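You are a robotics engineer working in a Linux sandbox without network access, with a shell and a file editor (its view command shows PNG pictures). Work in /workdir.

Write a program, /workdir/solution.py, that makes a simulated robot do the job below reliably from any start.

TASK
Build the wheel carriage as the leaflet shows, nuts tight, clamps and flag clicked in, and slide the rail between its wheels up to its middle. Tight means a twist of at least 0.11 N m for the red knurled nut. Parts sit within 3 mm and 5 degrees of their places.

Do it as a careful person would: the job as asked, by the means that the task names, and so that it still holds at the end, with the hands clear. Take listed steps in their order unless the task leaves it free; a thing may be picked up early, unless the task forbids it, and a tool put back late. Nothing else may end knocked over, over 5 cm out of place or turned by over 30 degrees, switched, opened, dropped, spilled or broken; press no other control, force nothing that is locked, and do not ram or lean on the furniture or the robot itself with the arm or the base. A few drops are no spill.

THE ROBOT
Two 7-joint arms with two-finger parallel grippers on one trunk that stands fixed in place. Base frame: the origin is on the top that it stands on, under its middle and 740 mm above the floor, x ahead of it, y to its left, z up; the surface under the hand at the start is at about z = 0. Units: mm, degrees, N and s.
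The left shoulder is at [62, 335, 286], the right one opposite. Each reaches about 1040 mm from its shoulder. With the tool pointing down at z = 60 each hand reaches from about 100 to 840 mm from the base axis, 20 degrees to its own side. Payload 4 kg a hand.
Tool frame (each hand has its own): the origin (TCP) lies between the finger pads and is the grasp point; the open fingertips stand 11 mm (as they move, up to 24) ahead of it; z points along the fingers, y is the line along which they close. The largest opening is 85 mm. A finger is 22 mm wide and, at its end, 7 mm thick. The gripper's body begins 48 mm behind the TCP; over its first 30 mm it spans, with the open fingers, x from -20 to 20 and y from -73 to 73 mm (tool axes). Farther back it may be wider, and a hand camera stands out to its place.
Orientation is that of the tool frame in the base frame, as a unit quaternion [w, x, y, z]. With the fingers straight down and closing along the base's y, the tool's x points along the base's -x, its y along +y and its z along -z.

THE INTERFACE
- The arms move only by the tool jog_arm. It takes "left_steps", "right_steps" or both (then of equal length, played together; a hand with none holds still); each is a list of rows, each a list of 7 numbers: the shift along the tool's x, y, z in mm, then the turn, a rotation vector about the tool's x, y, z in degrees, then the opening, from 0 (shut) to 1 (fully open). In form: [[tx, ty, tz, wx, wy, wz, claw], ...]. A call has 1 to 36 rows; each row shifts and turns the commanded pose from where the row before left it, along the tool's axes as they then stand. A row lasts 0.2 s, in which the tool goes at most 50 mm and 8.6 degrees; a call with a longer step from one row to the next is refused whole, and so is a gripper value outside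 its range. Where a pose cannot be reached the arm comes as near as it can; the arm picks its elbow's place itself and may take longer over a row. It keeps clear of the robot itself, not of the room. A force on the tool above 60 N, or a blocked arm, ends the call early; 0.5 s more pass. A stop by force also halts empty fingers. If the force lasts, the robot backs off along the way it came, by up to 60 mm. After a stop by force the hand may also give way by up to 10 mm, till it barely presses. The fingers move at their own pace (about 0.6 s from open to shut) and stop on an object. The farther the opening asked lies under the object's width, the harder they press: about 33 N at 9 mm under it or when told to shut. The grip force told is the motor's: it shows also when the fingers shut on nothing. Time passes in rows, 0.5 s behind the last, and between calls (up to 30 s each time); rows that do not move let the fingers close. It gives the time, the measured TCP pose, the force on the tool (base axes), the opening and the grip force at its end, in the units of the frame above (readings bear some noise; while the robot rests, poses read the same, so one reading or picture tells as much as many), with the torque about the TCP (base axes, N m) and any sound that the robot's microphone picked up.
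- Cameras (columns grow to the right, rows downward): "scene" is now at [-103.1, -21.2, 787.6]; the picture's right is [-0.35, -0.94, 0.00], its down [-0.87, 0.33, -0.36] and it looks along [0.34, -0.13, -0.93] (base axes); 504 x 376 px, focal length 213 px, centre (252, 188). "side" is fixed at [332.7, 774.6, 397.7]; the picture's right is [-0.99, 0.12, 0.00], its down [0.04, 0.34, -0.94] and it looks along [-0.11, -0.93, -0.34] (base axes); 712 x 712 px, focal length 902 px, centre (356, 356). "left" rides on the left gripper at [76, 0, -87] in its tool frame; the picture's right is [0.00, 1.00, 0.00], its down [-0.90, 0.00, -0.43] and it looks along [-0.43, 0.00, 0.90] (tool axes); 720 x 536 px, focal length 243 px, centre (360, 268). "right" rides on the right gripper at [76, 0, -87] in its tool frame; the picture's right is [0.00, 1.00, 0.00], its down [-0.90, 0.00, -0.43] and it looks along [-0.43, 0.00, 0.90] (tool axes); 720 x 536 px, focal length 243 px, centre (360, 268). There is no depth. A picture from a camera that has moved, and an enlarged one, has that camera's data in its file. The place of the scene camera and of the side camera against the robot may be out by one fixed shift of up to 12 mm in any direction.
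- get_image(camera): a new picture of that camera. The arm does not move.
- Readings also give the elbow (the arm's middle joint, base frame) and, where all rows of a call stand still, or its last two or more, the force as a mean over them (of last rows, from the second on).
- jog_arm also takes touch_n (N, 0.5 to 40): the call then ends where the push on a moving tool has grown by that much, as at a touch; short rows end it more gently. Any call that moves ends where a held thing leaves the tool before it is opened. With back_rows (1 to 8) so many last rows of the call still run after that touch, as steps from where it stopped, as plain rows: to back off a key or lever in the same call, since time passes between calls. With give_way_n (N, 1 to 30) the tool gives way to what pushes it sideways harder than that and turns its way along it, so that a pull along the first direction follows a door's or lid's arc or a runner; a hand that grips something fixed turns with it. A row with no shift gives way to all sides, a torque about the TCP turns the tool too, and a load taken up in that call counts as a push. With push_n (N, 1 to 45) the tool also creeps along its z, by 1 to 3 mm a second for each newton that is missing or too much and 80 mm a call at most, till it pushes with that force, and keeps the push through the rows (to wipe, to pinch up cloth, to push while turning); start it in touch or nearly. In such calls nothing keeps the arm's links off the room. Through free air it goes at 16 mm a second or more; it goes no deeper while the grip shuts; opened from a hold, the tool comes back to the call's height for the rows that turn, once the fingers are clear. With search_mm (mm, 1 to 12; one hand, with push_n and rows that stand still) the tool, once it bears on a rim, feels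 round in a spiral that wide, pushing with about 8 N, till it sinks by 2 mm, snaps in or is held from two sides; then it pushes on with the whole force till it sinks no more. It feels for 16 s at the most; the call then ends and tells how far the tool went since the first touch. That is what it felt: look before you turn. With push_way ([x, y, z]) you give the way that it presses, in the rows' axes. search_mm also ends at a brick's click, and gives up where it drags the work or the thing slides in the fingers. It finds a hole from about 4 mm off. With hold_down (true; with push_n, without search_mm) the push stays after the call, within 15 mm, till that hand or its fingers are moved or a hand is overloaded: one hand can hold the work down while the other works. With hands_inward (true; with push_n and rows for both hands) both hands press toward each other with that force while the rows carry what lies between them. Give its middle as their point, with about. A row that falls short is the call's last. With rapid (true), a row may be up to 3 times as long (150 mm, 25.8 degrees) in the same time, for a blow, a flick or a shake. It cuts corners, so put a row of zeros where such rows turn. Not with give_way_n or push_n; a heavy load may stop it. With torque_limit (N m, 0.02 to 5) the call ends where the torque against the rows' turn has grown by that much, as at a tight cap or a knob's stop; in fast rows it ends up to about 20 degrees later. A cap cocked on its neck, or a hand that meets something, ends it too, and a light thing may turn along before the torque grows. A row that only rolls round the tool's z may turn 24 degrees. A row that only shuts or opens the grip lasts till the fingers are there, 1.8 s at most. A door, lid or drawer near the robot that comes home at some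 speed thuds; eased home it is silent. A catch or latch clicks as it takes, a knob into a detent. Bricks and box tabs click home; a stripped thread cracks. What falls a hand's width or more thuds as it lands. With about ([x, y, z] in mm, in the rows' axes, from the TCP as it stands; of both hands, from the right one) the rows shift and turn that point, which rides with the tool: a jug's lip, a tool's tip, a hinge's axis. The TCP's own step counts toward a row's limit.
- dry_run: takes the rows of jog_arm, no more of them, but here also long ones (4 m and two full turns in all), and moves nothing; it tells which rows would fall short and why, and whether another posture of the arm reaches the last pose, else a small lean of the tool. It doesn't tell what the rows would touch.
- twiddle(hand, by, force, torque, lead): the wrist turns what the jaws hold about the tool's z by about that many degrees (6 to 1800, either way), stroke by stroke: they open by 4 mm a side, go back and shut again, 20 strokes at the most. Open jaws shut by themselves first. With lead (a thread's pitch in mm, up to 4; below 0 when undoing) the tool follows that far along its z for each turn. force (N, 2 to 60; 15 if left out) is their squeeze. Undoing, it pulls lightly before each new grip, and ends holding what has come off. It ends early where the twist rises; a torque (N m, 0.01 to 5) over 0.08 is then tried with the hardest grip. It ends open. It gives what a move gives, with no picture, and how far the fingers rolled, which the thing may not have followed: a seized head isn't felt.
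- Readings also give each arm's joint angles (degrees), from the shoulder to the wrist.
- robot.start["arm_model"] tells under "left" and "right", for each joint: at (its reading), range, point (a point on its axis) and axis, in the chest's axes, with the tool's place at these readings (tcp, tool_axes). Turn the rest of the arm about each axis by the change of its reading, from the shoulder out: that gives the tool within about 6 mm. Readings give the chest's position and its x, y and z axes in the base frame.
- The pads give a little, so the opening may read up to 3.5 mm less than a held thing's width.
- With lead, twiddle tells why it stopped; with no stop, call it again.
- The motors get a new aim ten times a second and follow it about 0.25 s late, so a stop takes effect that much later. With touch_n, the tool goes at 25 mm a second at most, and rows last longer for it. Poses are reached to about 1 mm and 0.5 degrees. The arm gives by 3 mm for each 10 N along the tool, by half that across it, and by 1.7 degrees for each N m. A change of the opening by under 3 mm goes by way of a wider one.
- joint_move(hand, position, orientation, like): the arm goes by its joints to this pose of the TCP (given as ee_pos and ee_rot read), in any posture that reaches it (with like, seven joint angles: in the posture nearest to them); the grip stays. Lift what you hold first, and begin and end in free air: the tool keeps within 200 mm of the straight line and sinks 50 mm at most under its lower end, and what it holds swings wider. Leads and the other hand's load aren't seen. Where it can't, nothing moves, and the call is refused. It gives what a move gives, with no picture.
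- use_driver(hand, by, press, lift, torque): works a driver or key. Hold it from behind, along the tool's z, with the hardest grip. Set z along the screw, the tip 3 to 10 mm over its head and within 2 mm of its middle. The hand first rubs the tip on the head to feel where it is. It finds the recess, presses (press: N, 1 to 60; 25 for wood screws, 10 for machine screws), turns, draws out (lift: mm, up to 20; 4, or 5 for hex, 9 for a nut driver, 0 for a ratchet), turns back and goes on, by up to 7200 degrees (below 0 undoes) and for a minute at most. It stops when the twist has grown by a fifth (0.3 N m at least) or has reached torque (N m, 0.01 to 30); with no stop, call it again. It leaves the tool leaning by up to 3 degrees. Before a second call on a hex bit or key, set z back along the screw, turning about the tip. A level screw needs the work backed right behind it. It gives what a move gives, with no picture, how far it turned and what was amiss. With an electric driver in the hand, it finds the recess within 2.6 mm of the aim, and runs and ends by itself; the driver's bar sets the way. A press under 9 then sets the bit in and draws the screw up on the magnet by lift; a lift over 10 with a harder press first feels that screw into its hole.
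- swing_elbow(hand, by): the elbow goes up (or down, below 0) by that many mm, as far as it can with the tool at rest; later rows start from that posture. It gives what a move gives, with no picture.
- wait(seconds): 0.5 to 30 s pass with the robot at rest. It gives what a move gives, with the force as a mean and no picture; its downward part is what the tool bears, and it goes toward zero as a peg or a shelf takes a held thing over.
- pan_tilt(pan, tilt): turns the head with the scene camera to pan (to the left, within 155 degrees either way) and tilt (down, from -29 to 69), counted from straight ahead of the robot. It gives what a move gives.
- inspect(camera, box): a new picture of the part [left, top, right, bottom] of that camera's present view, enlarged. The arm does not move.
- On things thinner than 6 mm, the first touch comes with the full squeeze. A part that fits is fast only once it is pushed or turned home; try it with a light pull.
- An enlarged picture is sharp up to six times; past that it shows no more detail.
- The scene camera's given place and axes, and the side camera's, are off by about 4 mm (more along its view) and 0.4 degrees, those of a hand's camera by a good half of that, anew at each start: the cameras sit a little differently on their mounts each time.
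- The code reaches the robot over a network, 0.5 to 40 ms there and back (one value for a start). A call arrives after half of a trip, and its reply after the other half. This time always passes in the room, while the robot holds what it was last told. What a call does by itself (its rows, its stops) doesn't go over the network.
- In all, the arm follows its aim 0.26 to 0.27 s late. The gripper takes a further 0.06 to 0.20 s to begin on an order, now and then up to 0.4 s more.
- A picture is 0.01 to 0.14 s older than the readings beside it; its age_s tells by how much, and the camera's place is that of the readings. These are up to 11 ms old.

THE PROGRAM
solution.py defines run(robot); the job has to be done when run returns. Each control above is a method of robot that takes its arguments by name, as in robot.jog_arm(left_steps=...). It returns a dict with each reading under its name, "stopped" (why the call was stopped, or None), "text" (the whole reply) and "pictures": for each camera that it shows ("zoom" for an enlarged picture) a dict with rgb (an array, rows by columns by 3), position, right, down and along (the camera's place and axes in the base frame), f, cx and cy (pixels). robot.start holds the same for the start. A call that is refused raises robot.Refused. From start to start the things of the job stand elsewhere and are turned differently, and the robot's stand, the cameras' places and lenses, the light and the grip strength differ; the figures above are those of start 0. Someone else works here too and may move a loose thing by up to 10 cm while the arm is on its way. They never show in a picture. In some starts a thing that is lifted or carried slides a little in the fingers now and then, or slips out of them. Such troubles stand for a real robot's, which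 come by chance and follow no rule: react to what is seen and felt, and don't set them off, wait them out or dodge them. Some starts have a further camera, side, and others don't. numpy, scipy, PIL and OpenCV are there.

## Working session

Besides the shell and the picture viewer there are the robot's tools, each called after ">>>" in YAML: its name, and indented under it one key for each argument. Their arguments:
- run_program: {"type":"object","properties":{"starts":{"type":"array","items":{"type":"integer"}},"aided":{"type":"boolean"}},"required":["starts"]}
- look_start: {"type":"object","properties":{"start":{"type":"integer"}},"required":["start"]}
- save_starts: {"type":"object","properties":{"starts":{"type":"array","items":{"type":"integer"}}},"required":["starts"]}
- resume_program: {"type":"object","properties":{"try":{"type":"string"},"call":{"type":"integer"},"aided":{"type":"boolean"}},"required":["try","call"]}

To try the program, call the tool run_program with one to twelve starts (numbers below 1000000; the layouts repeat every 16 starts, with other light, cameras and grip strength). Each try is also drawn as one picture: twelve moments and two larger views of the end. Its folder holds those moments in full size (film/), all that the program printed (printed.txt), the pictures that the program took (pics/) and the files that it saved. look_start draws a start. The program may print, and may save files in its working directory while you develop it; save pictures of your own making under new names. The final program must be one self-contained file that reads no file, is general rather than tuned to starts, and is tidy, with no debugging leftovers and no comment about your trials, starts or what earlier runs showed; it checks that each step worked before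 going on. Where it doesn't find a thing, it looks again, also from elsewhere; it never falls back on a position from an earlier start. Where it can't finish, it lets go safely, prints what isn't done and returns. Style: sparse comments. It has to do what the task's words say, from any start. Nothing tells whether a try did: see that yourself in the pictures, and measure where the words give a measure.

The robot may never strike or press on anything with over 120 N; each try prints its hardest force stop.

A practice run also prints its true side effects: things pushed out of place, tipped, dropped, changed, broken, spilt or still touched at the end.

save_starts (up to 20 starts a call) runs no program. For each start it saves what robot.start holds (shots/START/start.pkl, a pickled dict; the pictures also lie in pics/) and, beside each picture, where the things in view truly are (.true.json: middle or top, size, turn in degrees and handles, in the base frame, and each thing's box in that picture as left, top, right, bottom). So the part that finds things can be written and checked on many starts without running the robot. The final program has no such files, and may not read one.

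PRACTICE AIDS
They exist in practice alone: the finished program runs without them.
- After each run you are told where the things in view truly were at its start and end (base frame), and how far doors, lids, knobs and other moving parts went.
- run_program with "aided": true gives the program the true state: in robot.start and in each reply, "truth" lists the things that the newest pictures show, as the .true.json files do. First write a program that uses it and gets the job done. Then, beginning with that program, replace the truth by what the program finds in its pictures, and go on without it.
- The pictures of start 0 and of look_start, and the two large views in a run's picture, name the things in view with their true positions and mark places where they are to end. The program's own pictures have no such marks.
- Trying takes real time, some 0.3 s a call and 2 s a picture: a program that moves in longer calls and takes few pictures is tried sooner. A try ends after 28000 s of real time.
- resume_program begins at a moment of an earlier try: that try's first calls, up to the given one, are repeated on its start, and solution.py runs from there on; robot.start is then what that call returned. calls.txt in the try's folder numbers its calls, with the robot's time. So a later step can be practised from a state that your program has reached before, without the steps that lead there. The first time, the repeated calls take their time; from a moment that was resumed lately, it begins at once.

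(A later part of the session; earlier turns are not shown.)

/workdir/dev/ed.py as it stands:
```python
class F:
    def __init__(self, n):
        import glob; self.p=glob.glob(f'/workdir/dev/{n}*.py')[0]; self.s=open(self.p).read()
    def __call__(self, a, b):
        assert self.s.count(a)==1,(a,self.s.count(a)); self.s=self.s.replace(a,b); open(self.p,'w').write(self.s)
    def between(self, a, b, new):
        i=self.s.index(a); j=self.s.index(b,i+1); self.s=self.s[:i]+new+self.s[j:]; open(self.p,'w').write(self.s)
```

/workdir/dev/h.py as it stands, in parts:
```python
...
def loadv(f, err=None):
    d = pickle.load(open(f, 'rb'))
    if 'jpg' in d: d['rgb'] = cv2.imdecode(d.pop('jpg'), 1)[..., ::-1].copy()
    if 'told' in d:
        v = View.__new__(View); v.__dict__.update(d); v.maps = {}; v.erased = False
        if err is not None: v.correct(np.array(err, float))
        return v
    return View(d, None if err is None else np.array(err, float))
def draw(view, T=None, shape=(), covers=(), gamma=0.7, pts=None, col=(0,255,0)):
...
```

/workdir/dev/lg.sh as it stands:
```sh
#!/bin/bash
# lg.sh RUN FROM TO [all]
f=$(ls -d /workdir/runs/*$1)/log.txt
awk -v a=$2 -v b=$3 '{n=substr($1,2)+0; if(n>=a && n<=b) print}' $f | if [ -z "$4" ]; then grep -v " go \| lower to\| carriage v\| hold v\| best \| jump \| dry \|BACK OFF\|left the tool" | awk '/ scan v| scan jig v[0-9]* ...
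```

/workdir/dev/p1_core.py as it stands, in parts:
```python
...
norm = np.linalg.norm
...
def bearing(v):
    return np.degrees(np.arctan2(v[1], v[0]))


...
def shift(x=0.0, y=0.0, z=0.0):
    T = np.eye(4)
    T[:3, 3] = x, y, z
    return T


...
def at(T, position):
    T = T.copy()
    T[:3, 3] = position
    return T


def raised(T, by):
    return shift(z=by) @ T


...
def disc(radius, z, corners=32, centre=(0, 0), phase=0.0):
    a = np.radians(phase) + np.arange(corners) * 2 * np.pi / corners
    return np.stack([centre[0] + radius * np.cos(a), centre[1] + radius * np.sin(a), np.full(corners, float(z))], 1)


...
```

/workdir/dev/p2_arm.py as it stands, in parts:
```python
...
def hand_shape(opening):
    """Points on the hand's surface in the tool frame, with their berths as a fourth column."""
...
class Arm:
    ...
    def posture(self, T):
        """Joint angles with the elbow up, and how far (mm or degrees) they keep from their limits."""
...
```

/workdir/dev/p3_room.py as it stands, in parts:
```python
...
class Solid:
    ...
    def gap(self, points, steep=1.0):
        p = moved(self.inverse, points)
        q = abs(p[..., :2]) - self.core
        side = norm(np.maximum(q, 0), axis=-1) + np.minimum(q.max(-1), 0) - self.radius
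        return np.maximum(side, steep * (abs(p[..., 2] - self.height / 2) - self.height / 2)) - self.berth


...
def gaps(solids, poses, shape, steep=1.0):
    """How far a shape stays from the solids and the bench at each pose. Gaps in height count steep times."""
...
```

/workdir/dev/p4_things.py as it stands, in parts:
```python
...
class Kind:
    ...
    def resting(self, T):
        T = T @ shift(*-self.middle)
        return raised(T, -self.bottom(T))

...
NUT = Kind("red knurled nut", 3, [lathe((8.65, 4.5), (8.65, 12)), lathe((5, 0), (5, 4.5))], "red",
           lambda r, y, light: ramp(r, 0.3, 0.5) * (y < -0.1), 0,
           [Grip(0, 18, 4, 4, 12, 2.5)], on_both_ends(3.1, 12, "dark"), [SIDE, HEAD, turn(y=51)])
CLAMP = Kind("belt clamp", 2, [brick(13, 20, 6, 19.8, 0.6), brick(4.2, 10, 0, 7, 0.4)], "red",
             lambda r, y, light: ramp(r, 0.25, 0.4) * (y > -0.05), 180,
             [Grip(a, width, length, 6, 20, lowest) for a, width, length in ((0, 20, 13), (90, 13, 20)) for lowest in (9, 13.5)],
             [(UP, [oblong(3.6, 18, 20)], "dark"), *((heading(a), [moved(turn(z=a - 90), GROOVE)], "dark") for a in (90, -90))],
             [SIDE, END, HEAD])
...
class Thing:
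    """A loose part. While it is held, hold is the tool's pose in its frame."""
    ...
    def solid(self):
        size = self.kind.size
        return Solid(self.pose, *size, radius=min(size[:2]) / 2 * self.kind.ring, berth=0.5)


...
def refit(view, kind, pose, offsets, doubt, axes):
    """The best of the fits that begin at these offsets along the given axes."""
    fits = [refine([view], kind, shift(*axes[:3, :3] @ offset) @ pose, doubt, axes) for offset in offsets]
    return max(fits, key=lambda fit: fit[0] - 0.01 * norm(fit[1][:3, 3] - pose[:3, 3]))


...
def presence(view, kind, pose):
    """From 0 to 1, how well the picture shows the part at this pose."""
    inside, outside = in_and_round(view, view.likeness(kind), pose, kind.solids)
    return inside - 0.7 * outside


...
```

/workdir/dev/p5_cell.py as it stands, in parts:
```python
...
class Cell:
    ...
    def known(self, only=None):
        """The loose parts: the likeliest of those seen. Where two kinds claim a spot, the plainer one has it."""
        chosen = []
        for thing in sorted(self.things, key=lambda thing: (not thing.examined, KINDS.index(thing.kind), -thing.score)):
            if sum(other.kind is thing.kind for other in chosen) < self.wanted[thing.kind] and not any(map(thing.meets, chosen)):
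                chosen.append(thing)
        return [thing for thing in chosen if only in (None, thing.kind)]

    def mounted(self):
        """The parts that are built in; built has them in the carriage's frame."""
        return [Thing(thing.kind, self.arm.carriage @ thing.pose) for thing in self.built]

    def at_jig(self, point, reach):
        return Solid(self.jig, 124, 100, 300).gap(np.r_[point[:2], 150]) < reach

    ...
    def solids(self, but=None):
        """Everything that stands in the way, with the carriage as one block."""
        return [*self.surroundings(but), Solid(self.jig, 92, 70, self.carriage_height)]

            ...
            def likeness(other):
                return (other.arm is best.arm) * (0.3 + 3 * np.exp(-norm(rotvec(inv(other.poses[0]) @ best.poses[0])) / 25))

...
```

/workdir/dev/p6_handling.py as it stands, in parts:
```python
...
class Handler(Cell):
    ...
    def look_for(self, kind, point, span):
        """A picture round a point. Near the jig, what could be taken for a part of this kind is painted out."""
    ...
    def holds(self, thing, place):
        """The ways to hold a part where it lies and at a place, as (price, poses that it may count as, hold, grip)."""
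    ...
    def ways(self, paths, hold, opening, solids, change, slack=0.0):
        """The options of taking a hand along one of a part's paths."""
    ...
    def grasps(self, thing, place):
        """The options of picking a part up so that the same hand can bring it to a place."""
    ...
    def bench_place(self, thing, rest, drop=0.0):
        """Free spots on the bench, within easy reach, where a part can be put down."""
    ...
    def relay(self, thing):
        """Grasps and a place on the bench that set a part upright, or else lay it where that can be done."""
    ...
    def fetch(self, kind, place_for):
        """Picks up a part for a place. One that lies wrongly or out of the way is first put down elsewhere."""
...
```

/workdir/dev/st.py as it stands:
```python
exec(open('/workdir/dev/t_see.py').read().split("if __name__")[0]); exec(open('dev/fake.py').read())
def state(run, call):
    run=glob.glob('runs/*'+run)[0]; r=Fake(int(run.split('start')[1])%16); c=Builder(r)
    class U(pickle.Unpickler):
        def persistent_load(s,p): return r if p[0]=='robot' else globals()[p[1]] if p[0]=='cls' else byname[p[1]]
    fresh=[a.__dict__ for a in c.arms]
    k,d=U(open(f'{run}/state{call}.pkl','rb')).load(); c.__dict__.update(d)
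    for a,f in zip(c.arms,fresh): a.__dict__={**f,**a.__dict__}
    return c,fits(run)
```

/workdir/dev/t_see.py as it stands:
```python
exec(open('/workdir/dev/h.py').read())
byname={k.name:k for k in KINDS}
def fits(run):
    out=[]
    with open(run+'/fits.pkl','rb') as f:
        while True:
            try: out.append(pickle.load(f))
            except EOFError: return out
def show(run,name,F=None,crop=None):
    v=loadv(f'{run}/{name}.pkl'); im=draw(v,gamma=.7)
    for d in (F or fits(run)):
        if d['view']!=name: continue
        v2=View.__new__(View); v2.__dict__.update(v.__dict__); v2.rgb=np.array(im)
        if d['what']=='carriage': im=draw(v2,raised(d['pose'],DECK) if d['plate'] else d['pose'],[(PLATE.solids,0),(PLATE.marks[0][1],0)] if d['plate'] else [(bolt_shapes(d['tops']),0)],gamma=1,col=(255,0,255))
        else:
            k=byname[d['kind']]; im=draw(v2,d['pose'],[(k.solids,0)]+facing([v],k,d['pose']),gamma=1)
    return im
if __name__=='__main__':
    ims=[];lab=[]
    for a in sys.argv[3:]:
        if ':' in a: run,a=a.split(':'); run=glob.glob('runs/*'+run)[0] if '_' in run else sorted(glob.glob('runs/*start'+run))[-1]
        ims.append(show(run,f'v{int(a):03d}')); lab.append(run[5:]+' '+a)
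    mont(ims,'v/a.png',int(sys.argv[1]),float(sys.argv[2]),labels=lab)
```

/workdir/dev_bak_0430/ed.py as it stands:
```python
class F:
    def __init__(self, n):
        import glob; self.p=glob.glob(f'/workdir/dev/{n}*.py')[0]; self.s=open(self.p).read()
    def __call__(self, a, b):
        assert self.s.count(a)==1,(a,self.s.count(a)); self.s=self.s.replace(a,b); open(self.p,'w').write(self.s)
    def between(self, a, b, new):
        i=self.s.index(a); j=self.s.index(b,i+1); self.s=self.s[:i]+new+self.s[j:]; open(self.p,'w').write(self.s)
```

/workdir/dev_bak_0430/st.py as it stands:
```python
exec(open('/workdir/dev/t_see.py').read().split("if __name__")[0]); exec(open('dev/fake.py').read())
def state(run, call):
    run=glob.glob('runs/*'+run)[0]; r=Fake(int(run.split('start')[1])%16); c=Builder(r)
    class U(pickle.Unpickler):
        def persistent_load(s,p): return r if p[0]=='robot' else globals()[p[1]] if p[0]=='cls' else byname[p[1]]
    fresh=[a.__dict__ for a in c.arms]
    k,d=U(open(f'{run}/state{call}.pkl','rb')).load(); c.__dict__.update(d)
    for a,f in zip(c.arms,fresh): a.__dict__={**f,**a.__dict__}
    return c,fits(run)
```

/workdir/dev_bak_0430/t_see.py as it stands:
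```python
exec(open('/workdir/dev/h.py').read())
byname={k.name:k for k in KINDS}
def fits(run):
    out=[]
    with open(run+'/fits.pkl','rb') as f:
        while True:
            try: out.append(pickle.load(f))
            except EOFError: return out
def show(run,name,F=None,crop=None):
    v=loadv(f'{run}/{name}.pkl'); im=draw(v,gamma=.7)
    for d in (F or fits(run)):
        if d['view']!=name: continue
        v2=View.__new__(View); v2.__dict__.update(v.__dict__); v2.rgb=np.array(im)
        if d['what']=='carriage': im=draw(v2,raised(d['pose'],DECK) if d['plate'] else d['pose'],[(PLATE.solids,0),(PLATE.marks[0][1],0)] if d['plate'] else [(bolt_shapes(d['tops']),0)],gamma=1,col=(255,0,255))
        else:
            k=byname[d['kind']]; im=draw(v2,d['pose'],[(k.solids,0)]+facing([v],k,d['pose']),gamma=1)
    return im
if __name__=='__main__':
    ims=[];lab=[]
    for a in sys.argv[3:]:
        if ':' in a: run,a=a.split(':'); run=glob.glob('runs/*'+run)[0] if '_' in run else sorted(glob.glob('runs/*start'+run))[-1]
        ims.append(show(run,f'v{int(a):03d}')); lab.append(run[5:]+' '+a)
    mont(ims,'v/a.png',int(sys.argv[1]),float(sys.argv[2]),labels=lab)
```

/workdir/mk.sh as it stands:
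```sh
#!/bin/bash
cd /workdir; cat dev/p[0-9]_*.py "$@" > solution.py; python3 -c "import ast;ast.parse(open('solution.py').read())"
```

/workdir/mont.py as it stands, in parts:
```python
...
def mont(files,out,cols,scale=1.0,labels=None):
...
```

```bash
cd /workdir && cat > dev/t_nut.py <<'E'
exec(open('/workdir/dev/st.py').read())
import time
c,F=state('032_start6',484)
d=[d for d in F if d['view']=='v103'][0]
t=Thing(NUT,d['pose'],2); t.examined=True
c.things=[x for x in c.things if x.kind is not NUT]+[t]
print(t.pose, c.jig, [a.shoulder for a in c.arms])
for drop in (0,7):
    place=c.bench_place(t,NUT.rests[0][0],drop)
    print([p[-1][:3,3] for p in place.paths[::12]])
    H=c.holds(t,place); print(len(H))
    for price,poses,hold,grip in H[:12]:
        paths = [[shift(*-back * (T @ hold)[:3, 2]) @ raised(T, 12) for back in (35,0)] + [T] for T in poses]
        P=[T@hold for T in paths[0]]
        print(round(price,1), P[-1][:3,2], [round(min(a.posture(T)[1] for T in P)) for a in c.arms], gaps(c.solids(but=t),P,hand_shape(32),5), len(c.ways(place.paths,hold,26,place.solids,.2)))
o,p=c.relay(t); print(len(o))
E
python3 dev/t_nut.py
```

```text
[[  -0.     -0.53   -0.85  193.41]
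 [  -0.     -0.85    0.53 -508.81]
 [  -1.      0.      0.      9.  ]
 [   0.      0.      0.      1.  ]] [[   0.7     0.71    0.    342.96]
 [  -0.71    0.7     0.   -279.72]
 [   0.      0.      1.      0.  ]
 [   0.      0.      0.      1.  ]] [array([  60.1, -329.9,  286. ]), array([ 60.1, 330.1, 286. ])]
[array([ 342.51, -428.21,    0.  ]), array([ 391.7 , -527.36,    0.  ]), array([ 293.92, -131.08,    0.  ])]
18
6.5 [ 0.7  -0.44 -0.56] [-110, -36] [-33.4 -33.  -33. ] 34
6.5 [ 0.7  -0.44 -0.56] [-110, -36] [-33.4  -33.   -75.25] 23
8.7 [ 0.47 -0.3  -0.83] [-165, -10] [-32.86 -33.31 -33.31] 12
8.7 [ 0.47 -0.3  -0.83] [-165, -10] [-32.86 -33.31 -33.31] 0
12.8 [ 0.6  -0.38 -0.71] [-153, -16] [-33.4  -33.12 -33.12] 14
12.8 [ 0.6  -0.38 -0.71] [-153, -16] [-33.4  -33.12 -33.12] 24
19.1 [ 0.63 -0.56 -0.54] [-124, -24] [-62.86 -66.13 -72.37] 26
19.1 [ 0.78 -0.32 -0.54] [-70, -50] [-10.36  -9.37  -9.37] 34
19.1 [ 0.63 -0.56 -0.54] [-124, -24] [-65.05 -66.13 -66.13] 34
19.1 [ 0.78 -0.32 -0.54] [-70, -50] [-10.36 -21.57 -72.37] 26
19.1 [ 0.7  -0.22 -0.68] [-94, -44] [2.91 2.6  2.6 ] 25
19.1 [ 0.7  -0.22 -0.68] [-94, -44] [ -2.96 -12.68 -12.68] 16
[array([ 342.51, -428.21,    7.  ]), array([ 391.7 , -527.36,    7.  ]), array([ 293.92, -131.08,    7.  ])]
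18
5.1 [ 0.7  -0.44 -0.56] [-114, -33] [-33.02 -33.38 -74.58] 23
5.1 [ 0.7  -0.44 -0.56] [-114, -33] [-33.02 -33.38 -33.38] 34
5.2 [ 0.47 -0.3  -0.83] [-163, -14] [-33.4  -33.26 -33.26] 12
5.2 [ 0.47 -0.3  -0.83] [-163, -14] [-33.4  -33.26 -33.26] 0
5.3 [ 0.6  -0.38 -0.71] [-155, -13] [-33.24 -33.4  -33.4 ] 14
5.3 [ 0.6  -0.38 -0.71] [-155, -13] [-33.24 -33.4  -33.4 ] 24
6.2 [ 0.78 -0.32 -0.54] [-78, -42] [-12.97 -21.91 -72.37] 22
6.2 [ 0.78 -0.32 -0.54] [-78, -42] [-7.56 -8.03 -8.03] 33
6.2 [ 0.63 -0.56 -0.54] [-135, -18] [-65.25 -69.23 -72.37] 22
6.2 [ 0.63 -0.56 -0.54] [-135, -18] [-65.51 -69.23 -69.23] 33
6.4 [ 0.7  -0.22 -0.68] [-96, -48] [ -5.4  -11.23 -11.23] 15
6.4 [ 0.7  -0.22 -0.68] [-96, -48] [6.26 5.92 3.68] 22
0
```

```bash
cd /workdir && cat >> dev/t_nut.py <<'E'
_, (pose, *_), hold, grip = c.holds(t,place)[0]
place = c.bench_place(t, NUT.resting(at(pose, [0, 0, 0])))
paths = [path for path in place.paths if any(way.price < 1 for way in c.ways([path], hold, grip.width + 14, place.solids, 0, 1))]
print('paths',len(paths), [[round(w.price,1) for w in c.ways([path], hold, grip.width + 14, place.solids, 0, 1)] for path in place.paths])
place=place._replace(paths=paths or place.paths)
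H=c.holds(t,place); print(len(H))
for price,poses,hold,grip in H[:16]:
    paths = [[shift(*-back * (T @ hold)[:3, 2]) @ raised(T, 12) for back in (35,0)] + [T] for T in poses]
    P=[T@hold for T in paths[0]]
    print(round(price,1), P[-1][:3,2], [round(min(a.posture(T)[1] for T in P)) for a in c.arms], gaps(c.solids(but=t),P,hand_shape(32),5), len(c.ways(place.paths,hold,26,place.solids,.2)))
E
python3 dev/t_nut.py | tail -19
```

```text
0
paths 0 [[], [], [], [], [], [], [], [], [], [], [], [], [], [], [], [], [], [], [], [], [], [], [], [], [], [], [], [], [], [], [], [], [], [], [], []]
33
0.0 [-0. -0. -1.] [-24, -125] [40.   40.   30.26] 44
1.0 [ 0.14  0.22 -0.97] [18, -197] [40.   40.    5.16] 44
1.0 [-0.14 -0.22 -0.97] [-41, -58] [31.74 33.79  5.16] 44
1.2 [ 0.17 -0.1  -0.98] [-82, -81] [0.66 6.47 6.47] 46
1.3 [-0.17  0.1  -0.98] [-7, -172] [40.   40.   16.18] 41
2.2 [ 0.3   0.11 -0.95] [-26, -157] [40.   40.    5.07] 46
2.2 [-0.03  0.32 -0.95] [28, -237] [40.   40.    5.07] 42
2.2 [ 0.03 -0.32 -0.95] [-101, -18] [-6.42  0.73  0.73] 46
2.2 [-0.3  -0.11 -0.95] [14, -104] [40.   40.    5.07] 42
2.5 [ 0.32 -0.2  -0.92] [-132, -45] [-27.65 -27.16 -27.16] 37
2.5 [-0.32  0.2  -0.92] [-9, -218] [40.   40.   12.61] 31
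3.7 [ 0.45 -0.   -0.89] [-66, -116] [21.24 20.78  4.78] 42
3.7 [-0.2   0.41 -0.89] [17, -278] [40.   40.    4.78] 32
3.7 [ 0.2  -0.41 -0.89] [-165, 19] [-49.17 -36.11 -36.11] 42
3.7 [-0.45  0.   -0.89] [5, -157] [40.   40.    4.78] 32
3.8 [ 0.47 -0.3  -0.83] [-163, -15] [-33.3  -33.39 -33.39] 35
```

```bash
cd /workdir && cat > /tmp/e.py <<'E'
exec(open('dev/ed.py').read())
f=F('p6')
f.between("        if not options and (holds := self.holds(thing, places[-1])):","    def fetch(","""        for _, (pose, *_), hold, grip in self.holds(thing, places[-1])[:4]:
            if options:
                break
            place = self.bench_place(thing, kind.resting(at(pose, [0, 0, 0])))
            if paths := [path for path in place.paths
                         if any(way.price < 1 for way in self.ways([path], hold, grip.width + 14, place.solids, 0, 1))]:
                place = place._replace(paths=paths)
                options = self.grasps(thing, place)
        return options, place

""")
E
python3 /tmp/e.py; python3 dev/t_nut.py | grep -v "^[0-9.]* \[" | cut -c1-100 | tail -6; W=200 dev/lg.sh 032_start7 400 900 | grep -v "scan v" | head -90
```

```text
18
[array([ 342.51, -428.21,    7.  ]), array([ 391.7 , -527.36,    7.  ]), array([ 293.92, -131.08,   
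18
22
paths 0 [[], [], [], [], [], [], [], [], [], [], [], [], [], [], [], [], [], [], [], [], [], [], [],
33
[418 563s] examine v069 True flag [ 477.5 -194.6   14.9] tilt 0 yaw 135 sc 2.41
[425 573s] picked v070 sensor flag w 12.0 12.0 hold [-0.5  0.  18.3] r [-0.   0.3 -0. ]
[427 574s] DROP sensor flag near [23.1 76.  83.8]
[429 578s] TROUBLE the sensor flag slipped out of the fingers
[441 590s] examine v073 True flag [ 443.4 -207.6   14.9] tilt 0 yaw 126 sc 2.59
[450 607s] picked v074 sensor flag w 12.1 12.1 hold [-1.   0.  17.1] r [-0.  -0.1 -0. ]
[460 618s] jog_arm the right tool went since the first touch: [0.0, -0.1, -5.2] | heard: snap | stopped in row 3 (right hand): it sank and bears again, or is held from two sides; the commanded pose is
[463 622s] ===== click_in belt clamp (29, -14) real 745
[473 638s] examine v077 True clamp [ 552.5 -350.7   16.1] tilt 0 yaw 118 sc 2.69
[480 648s] picked v078 belt clamp w 20.5 20.5 hold [-1.1  0.  25. ] r [ 0.   0.1 -0. ]
[486 654s] DROP belt clamp low [ 28.7 -13.3  69.6]
[488 657s] TROUBLE the belt clamp slipped out of the fingers
[494 663s] scan jig v080 ['clamp [ 379.  -267.1   58.5] tilt 90 yaw 144 sc 0.86']
[500 668s] examine v082 True clamp [ 379.  -266.8   60. ] tilt 90 yaw -72 sc 2.37
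[508 690s] picked v083 belt clamp w 20.1 20.1 hold [ 3.8  0.  26.3] r [  0.  -33.9   0. ]
[527 721s] examine v086 True clamp [ 451.6 -170.6   10.5] tilt 0 yaw 135 sc 2.68
[534 732s] picked v087 belt clamp w 19.8 19.8 hold [-0.3 -0.  23.4] r [ 0.   0.2 -0. ]
[536 733s] DROP belt clamp near [  5.6  74.5 116.7]
[537 734s] jog_arm heard: thud
[538 736s] TROUBLE the belt clamp slipped out of the fingers
[550 749s] examine v090 True clamp [ 425.  -200.9   10.4] tilt 7 yaw 131 sc 2.23
[557 764s] picked v091 belt clamp w 13.2 13.2 hold [-0.1  0.  29.4] r [ 0.1  0.1 90. ]
[567 790s] jog_arm the right tool went since the first touch: [-2.9, -3.8, -2.9]
[571 795s] caught v093 True [0.18, 0.23]
[573 797s] ===== click_in belt clamp (-29, -14) real 1056
[579 802s] examine v095 True clamp [ 569.3 -381.7   15.5] tilt 0 yaw 119 sc 2.72
[586 810s] picked v096 belt clamp w 19.9 19.9 hold [-2.1  0.  23.7] r [ 0.   0.2 -0. ]
[592 817s] DROP belt clamp low [-29.  -13.9  58.7]
[593 818s] TROUBLE the belt clamp slipped out of the fingers
[601 829s] scan jig v098 ['clamp [ 356.4 -242.7   58.5] tilt 90 yaw -48 sc 0.88']
[611 843s] examine v100 True clamp [ 356.2 -243.    58.7] tilt 90 yaw -58 sc 2.37
[616 855s] TROUBLE the belt clamp is not between the fingers
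[624 865s] examine v103 True clamp [ 356.1 -242.9   58.7] tilt 90 yaw -80 sc 2.36
[629 877s] TROUBLE the belt clamp is not between the fingers
[637 887s] examine v106 True clamp [ 356.2 -242.9   59.2] tilt 90 yaw -83 sc 2.35
[642 899s] TROUBLE the belt clamp is not between the fingers
[650 910s] examine v109 True clamp [ 356.2 -242.9   59.2] tilt 90 yaw 96 sc 2.37
[655 921s] TROUBLE the belt clamp is not between the fingers
[663 932s] examine v112 True clamp [ 356.4 -242.8   58.6] tilt 90 yaw -82 sc 2.40
[674 957s] picked v113 belt clamp w 20.3 20.3 hold [ 0.7  0.  25.7] r [  -0.  -123.8   -0. ]
[693 982s] examine v116 True clamp [ 305.2 -121.1    6.5] tilt 90 yaw 102 sc 2.34
[700 994s] picked v117 belt clamp w 20.2 20.2 hold [-1.4  0.  26.2] r [ -0.  -56.5  -0. ]
[727 1024s] examine v120 True clamp [ 428.3 -144.4   10.1] tilt 0 yaw 135 sc 2.68
[734 1035s] picked v121 belt clamp w 19.9 19.9 hold [ 0.7 -0.  22. ] r [-0.   0.1  0. ]
[736 1036s] DROP belt clamp near [-31.9  75.6  84.3]
[738 1039s] TROUBLE the belt clamp slipped out of the fingers
[750 1051s] examine v124 True clamp [ 440.6 -111.     6.5] tilt 90 yaw -79 sc 2.44
[750 1051s] TROUBLE the belt clamp cannot be reached
[762 1070s] examine v126 True clamp [ 440.6 -111.1    6.6] tilt 90 yaw -121 sc 2.43
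[762 1070s] TROUBLE the belt clamp cannot be reached
[762 1070s] FAILED the belt clamp cannot be reached
[762 1070s] ===== g real 1377
[764 1075s] ===== fit_rail real 1380
[767 1076s] examine v127 True rail [ 489.9 -105.3   10. ] tilt 0 yaw 139 sc 2.29
[774 1087s] TROUBLE the slotted rail slipped out of the fingers
[782 1096s] examine v130 True rail [ 488.3 -104.3   10. ] tilt 0 yaw 139 sc 2.33
[789 1104s] picked v131 slotted rail w 19.8 19.8 hold [62.1  0.  16.3] r [-0.   0.1 -0. ]
[795 1110s] DROP slotted rail time [-152.     2.1   20.6]
[798 1118s] TROUBLE the slotted rail slipped out of the fingers
[803 1124s] regrip True 19.7
[818 1144s] examine v135 True rail [233.8 -49.7  10. ] tilt 0 yaw 135 sc 2.03
[825 1153s] picked v136 slotted rail w 19.8 19.8 hold [63.2  0.  16.8] r [ 0.  -0.2 -0. ]
[835 1170s] DROP slotted rail rail [-18.6   0.2  20.6]
[836 1171s] TROUBLE the slotted rail slipped out of the fingers
[841 1178s] regrip True 19.9
[853 1197s] examine v139 True rail [239.3 -56.8  10. ] tilt 0 yaw 135 sc 2.26
[860 1205s] picked v140 slotted rail w 19.9 19.9 hold [62.7  0.  16.5] r [ 0.  -0.3 -0. ]
[870 1221s] DROP slotted rail rail [-29.8   0.3  20.9]
[871 1222s] TROUBLE the slotted rail slipped out of the fingers
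[876 1228s] regrip True 20.1
[891 1251s] examine v144 True rail [251.2 -68.1  10. ] tilt 0 yaw 134 sc 2.19
[898 1261s] DROP slotted rail lift [-213.3   36.5   46.8]
[900 1264s] TROUBLE the slotted rail slipped out of the fingers
```

```bash
cd /workdir && cat > dev/t_cl.py <<'E'
exec(open('/workdir/dev/st.py').read())
c,F=state('032_start7',573)
run='runs/032_start7'
d=[d for d in F if d['view']=='v100'][0]
t=Thing(CLAMP,d['pose'],2); print(t.pose, t.middle)
v=loadv(run+'/v101.pkl')
class A: pass
c.arm.look=lambda *a: v
v=c.look_for(CLAMP,t.middle,45)
ims=[show(run,'v100',F), draw(v,t.pose,[(CLAMP.solids,0)])]
share,pose=refit(v,CLAMP,t.pose,[np.zeros(3), *disc(2, 0, 4)], [1.5, 1.5, 0, 0, 0, 3], shift())
print(share,presence(v,CLAMP,pose),pose[:3,3]-t.pose[:3,3], v.tool[:3,2], v.camera[:3,2])
ims+=[draw(v,pose,[(CLAMP.solids,0)]), Image.fromarray(np.uint8(255*v.likeness(CLAMP))).convert('RGB'), show(run,'v124',F), show(run,'v126',F)]
mont(ims,'v/a.png',3,0.7)
E
python3 dev/t_cl.py
```

```text
[[   0.      0.72    0.69  349.36]
 [  -0.      0.69   -0.72 -235.91]
 [  -1.     -0.      0.     58.71]
 [   0.      0.      0.      1.  ]] [ 356.23 -243.03   58.71]
0.2793103448275862 0.0 [-0.21 -1.02  0.  ] [-0.58  0.6  -0.56] [-0.69  0.71 -0.14]
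```

View /workdir/v/a.png

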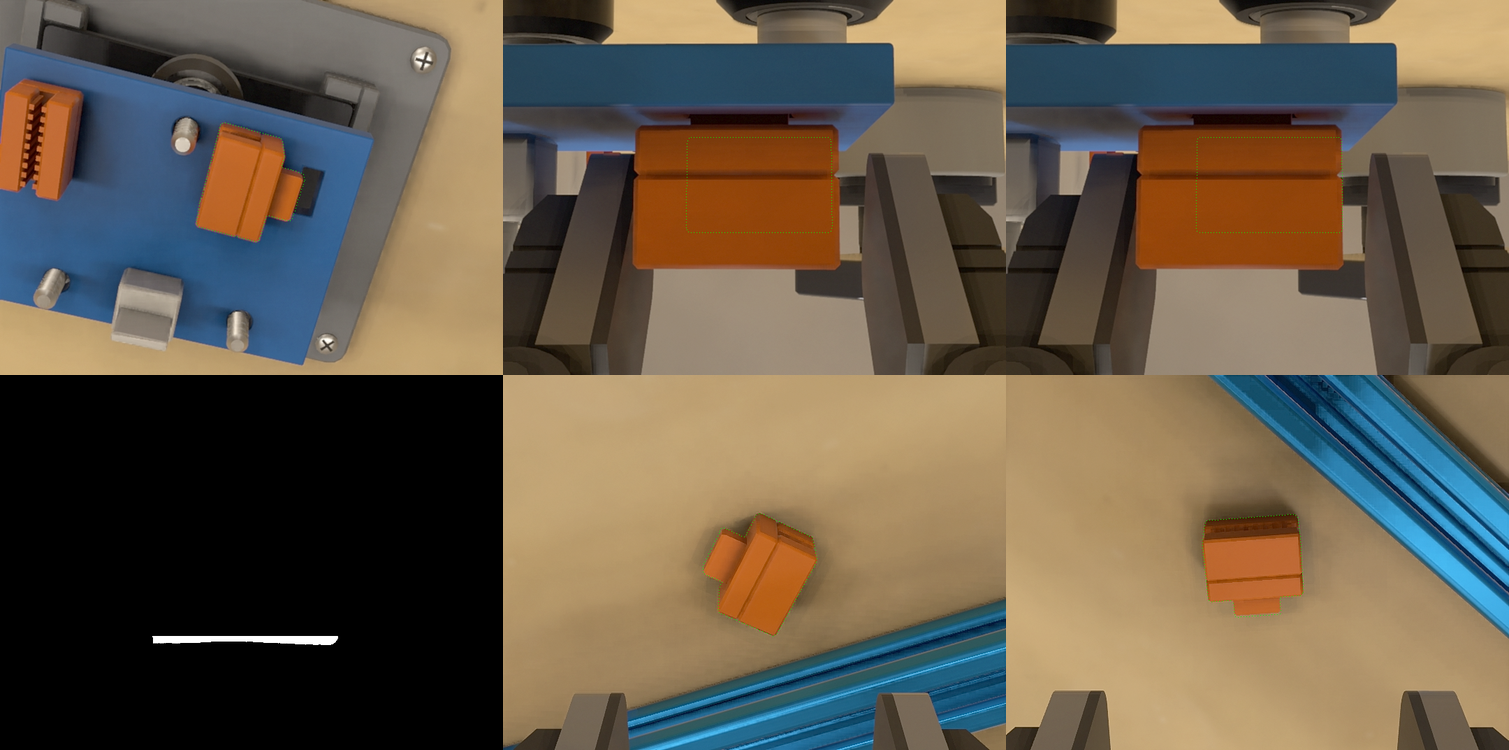

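```bash
cd /workdir && cat > /tmp/e.py <<'E'
exec(open('dev/ed.py').read())
f=F('p6')
f("""        if share + presence(view, kind, pose) / 2 < 0.55 or norm(pose[:3, 3] - best.part[:3, 3]) > 4.5:
""","""        if any(other.solid.gap(np.linspace(view.eye, thing.middle, 30)).min() < 0 for other in self.mounted()):
            pose = best.part
        elif share + presence(view, kind, pose) / 2 < 0.55 or norm(pose[:3, 3] - best.part[:3, 3]) > 4.5:
""")
E
python3 /tmp/e.py; cat > dev/t_cl.py <<'E'
exec(open('/workdir/dev/st.py').read())
c,F=state('032_start7',573)
d=[d for d in F if d['view']=='v124'][0]
t=Thing(CLAMP,d['pose'],2); t.examined=True
c.things=[x for x in c.things if x.kind is not CLAMP]+[t]
o,p=c.relay(t); print(len(o), sorted(round(x.price,1) for x in o)[:5], p.paths[0][-1])
E
python3 dev/t_cl.py;  W=200 dev/lg.sh 032_start9 300 560 | grep -v "scan v\|SWING" | head -40
```

```text
0 [] [[  -0.     -0.98    0.19  401.34]
 [  -0.      0.19    0.98 -130.13]
 [  -1.     -0.     -0.      6.5 ]
 [   0.      0.      0.      1.  ]]
[304 399s] ===== thread round spacer 2 real 493
[307 402s] examine v049 True spacer [ 184.  -514.1    5. ] tilt 0 yaw 0 sc 2.42
[314 410s] picked v050 round spacer w 11.9 11.9 hold [-0.8 -0.  22.5] r [-0.  10.9 -0. ]
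[326 426s] ===== thread top plate real 527
[329 428s] examine v052 True plate [ 472.4 -306.5   18. ] tilt 0 yaw -69 sc 2.66
[336 439s] DROP top plate lift [166.8 119.7  61.5]
[338 442s] TROUBLE the top plate slipped out of the fingers
[346 451s] examine v055 True plate [ 474.2 -309.3   18. ] tilt 0 yaw -68 sc 2.77
[353 460s] picked v056 top plate w 58.0 58.0 hold [-0.7  0.  14.1] r [-0.  11.1  0. ]
[355 462s] DROP top plate near [ 0.  -0.  98.3]
[357 465s] TROUBLE the top plate slipped out of the fingers
[361 473s] regrip False 53.4
[366 480s] scan jig v057 ['plate [ 276.4 -299.6   19. ] tilt 0 yaw -29 sc 0.60']
[372 487s] examine v059 False plate [ 276.4 -299.6   19. ] tilt 0 yaw -29 sc 0.60
[399 533s] scan jig v066 ['plate [ 276.4 -301.4   19. ] tilt 0 yaw -29 sc 0.62']
[405 540s] examine v068 False plate [ 276.4 -301.4   19. ] tilt 0 yaw -29 sc 0.62
[433 577s] swing_elbow right hand out of reach, approached as far as the arm can: row 1
[436 579s] swing_elbow right hand out of reach, approached as far as the arm can: row 1
[439 581s] swing_elbow right hand out of reach, approached as far as the arm can: row 1
[440 582s] swing_elbow right hand out of reach, approached as far as the arm can: row 1
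[441 583s] swing_elbow right hand out of reach, approached as far as the arm can: row 1
[442 584s] swing_elbow right hand out of reach, approached as far as the arm can: row 1
[443 584s] swing_elbow right hand out of reach, approached as far as the arm can: row 1
[447 589s] swing_elbow right hand out of reach, approached as far as the arm can: row 1
[450 592s] swing_elbow right hand out of reach, approached as far as the arm can: row 1
[451 593s] swing_elbow right hand out of reach, approached as far as the arm can: row 1
[452 594s] swing_elbow right hand out of reach, approached as far as the arm can: row 1
[453 595s] swing_elbow right hand out of reach, approached as far as the arm can: row 1
[454 597s] swing_elbow right hand out of reach, approached as far as the arm can: row 1
[455 598s] swing_elbow right hand out of reach, approached as far as the arm can: row 1
[456 599s] swing_elbow right hand out of reach, approached as far as the arm can: row 1
[457 600s] swing_elbow right hand out of reach, approached as far as the arm can: row 1
[458 601s] swing_elbow right hand out of reach, approached as far as the arm can: row 1
[459 602s] swing_elbow right hand out of reach, approached as far as the arm can: row 1
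[460 603s] swing_elbow right hand out of reach, approached as far as the arm can: row 1
[461 605s] swing_elbow right hand out of reach, approached as far as the arm can: row 1
[462 606s] swing_elbow right hand out of reach, approached as far as the arm can: row 1
[463 607s] swing_elbow right hand out of reach, approached as far as the arm can: row 1
[464 608s] swing_elbow right hand out of reach, approached as far as the arm can: row 1
[465 609s] swing_elbow right hand out of reach, approached as far as the arm can: row 1
```

```bash
cd /workdir && cat >> dev/t_cl.py <<'E'
print(t.pose, [ (x.kind.name, x.middle, round(bearing(x.pose[:2,0]))) for x in c.known()], c.jig[:3,3])
H=c.holds(t,p); print(len(H))
for price,poses,hold,grip in H[:16]:
    paths = [[shift(*-back * (T @ hold)[:3, 2]) @ raised(T, 12) for back in (35,0)] + [T] for T in poses]
    P=[T@hold for T in paths[0]]
    print(round(price,1), P[-1][:3,2], [round(min(a.posture(T)[1] for T in P)) for a in c.arms], gaps(c.solids(but=t),P,hand_shape(28),5), len(c.ways(p.paths,hold,28,p.solids,.2)))
E
python3 dev/t_cl.py
```

```text
0 [] [[  -0.     -0.98    0.19  401.34]
 [  -0.      0.19    0.98 -130.13]
 [  -1.     -0.     -0.      6.5 ]
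 [   0.      0.      0.      1.  ]]
[[   0.     -1.     -0.07  441.3 ]
 [  -0.     -0.07    1.   -120.9 ]
 [  -1.     -0.     -0.      6.5 ]
 [   0.      0.      0.      1.  ]] [('belt clamp', array([ 440.56, -111.03,    6.5 ]), -79), ('slotted rail', array([ 488.91, -105.88,   10.  ]), 139), ('red knurled nut', array([ 351.88, -371.42,    6.  ]), 0), ('red knurled nut', array([ 461.58, -509.32,    6.  ]), 0), ('red knurled nut', array([ 381.52, -409.6 ,    6.  ]), 0)] [ 378.35 -244.13    0.  ]
22
0.4 [ 0. -0. -1.] [75, 22] [40.   -1.54 -1.56] 36
0.4 [ 0. -0. -1.] [75, 22] [40.   -1.54 -1.56] 36
1.9 [-0.01  0.19 -0.98] [71, 15] [40.    0.42 -0.99] 32
1.9 [-0.01  0.19 -0.98] [71, 15] [40.    0.42 -0.99] 32
1.9 [ 0.01 -0.19 -0.98] [64, 35] [40.    0.49 -3.16] 35
1.9 [ 0.01 -0.19 -0.98] [64, 35] [40.    0.49 -3.16] 35
3.4 [-0.03  0.38 -0.92] [38, 13] [40.    2.39 -1.2 ] 28
3.4 [-0.03  0.38 -0.92] [38, 13] [40.    2.39 -1.2 ] 28
3.4 [ 0.03 -0.38 -0.92] [52, 62] [34.71  1.62 -3.51] 33
3.4 [ 0.03 -0.38 -0.92] [52, 62] [34.71  1.62 -3.51] 33
4.7 [-0.04  0.55 -0.83] [16, -27] [27.03  4.63 -1.04] 20
4.7 [-0.04  0.55 -0.83] [16, -27] [27.03  4.63 -1.04] 20
4.7 [ 0.04 -0.55 -0.83] [40, 86] [10.37  1.24 -3.74] 31
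4.7 [ 0.04 -0.55 -0.83] [40, 86] [10.37  1.24 -3.74] 31
6.0 [-0.05  0.71 -0.71] [3, -74] [15.54  5.12 -1.33] 16
6.0 [-0.05  0.71 -0.71] [3, -74] [15.54  5.12 -1.33] 16
```

```bash
cd /workdir && cat > /tmp/e.py <<'E'
exec(open('dev/ed.py').read())
f=F('p6')
f("""                              for grip in kind.grips for aside in (-6, 6) if self.at_jig(thing.middle, 10) and not kind.large]
""","""                              for grip in kind.grips for aside in (-6, 6) if not kind.large]
""")
f("for room, extra in ((14, 0), (8, 1)):","for room, extra in ((14, 0), (8, 1), (4, 4)):")
E
python3 /tmp/e.py; time python3 dev/t_cl.py | head -4
```

```text
8 [np.float64(9.0), np.float64(9.0), np.float64(11.4), np.float64(11.4), np.float64(15.3)] [[   0.      0.76    0.65  396.73]
 [   0.     -0.65    0.76 -127.9 ]
 [   1.      0.     -0.      6.5 ]
 [   0.      0.      0.      1.  ]]
real	0m1.564s
user	0m1.730s
sys	0m0.040s
```

```bash
cd /workdir && ./mk.sh dev/log.py dev/trace.py
```

```text
(no output)
```

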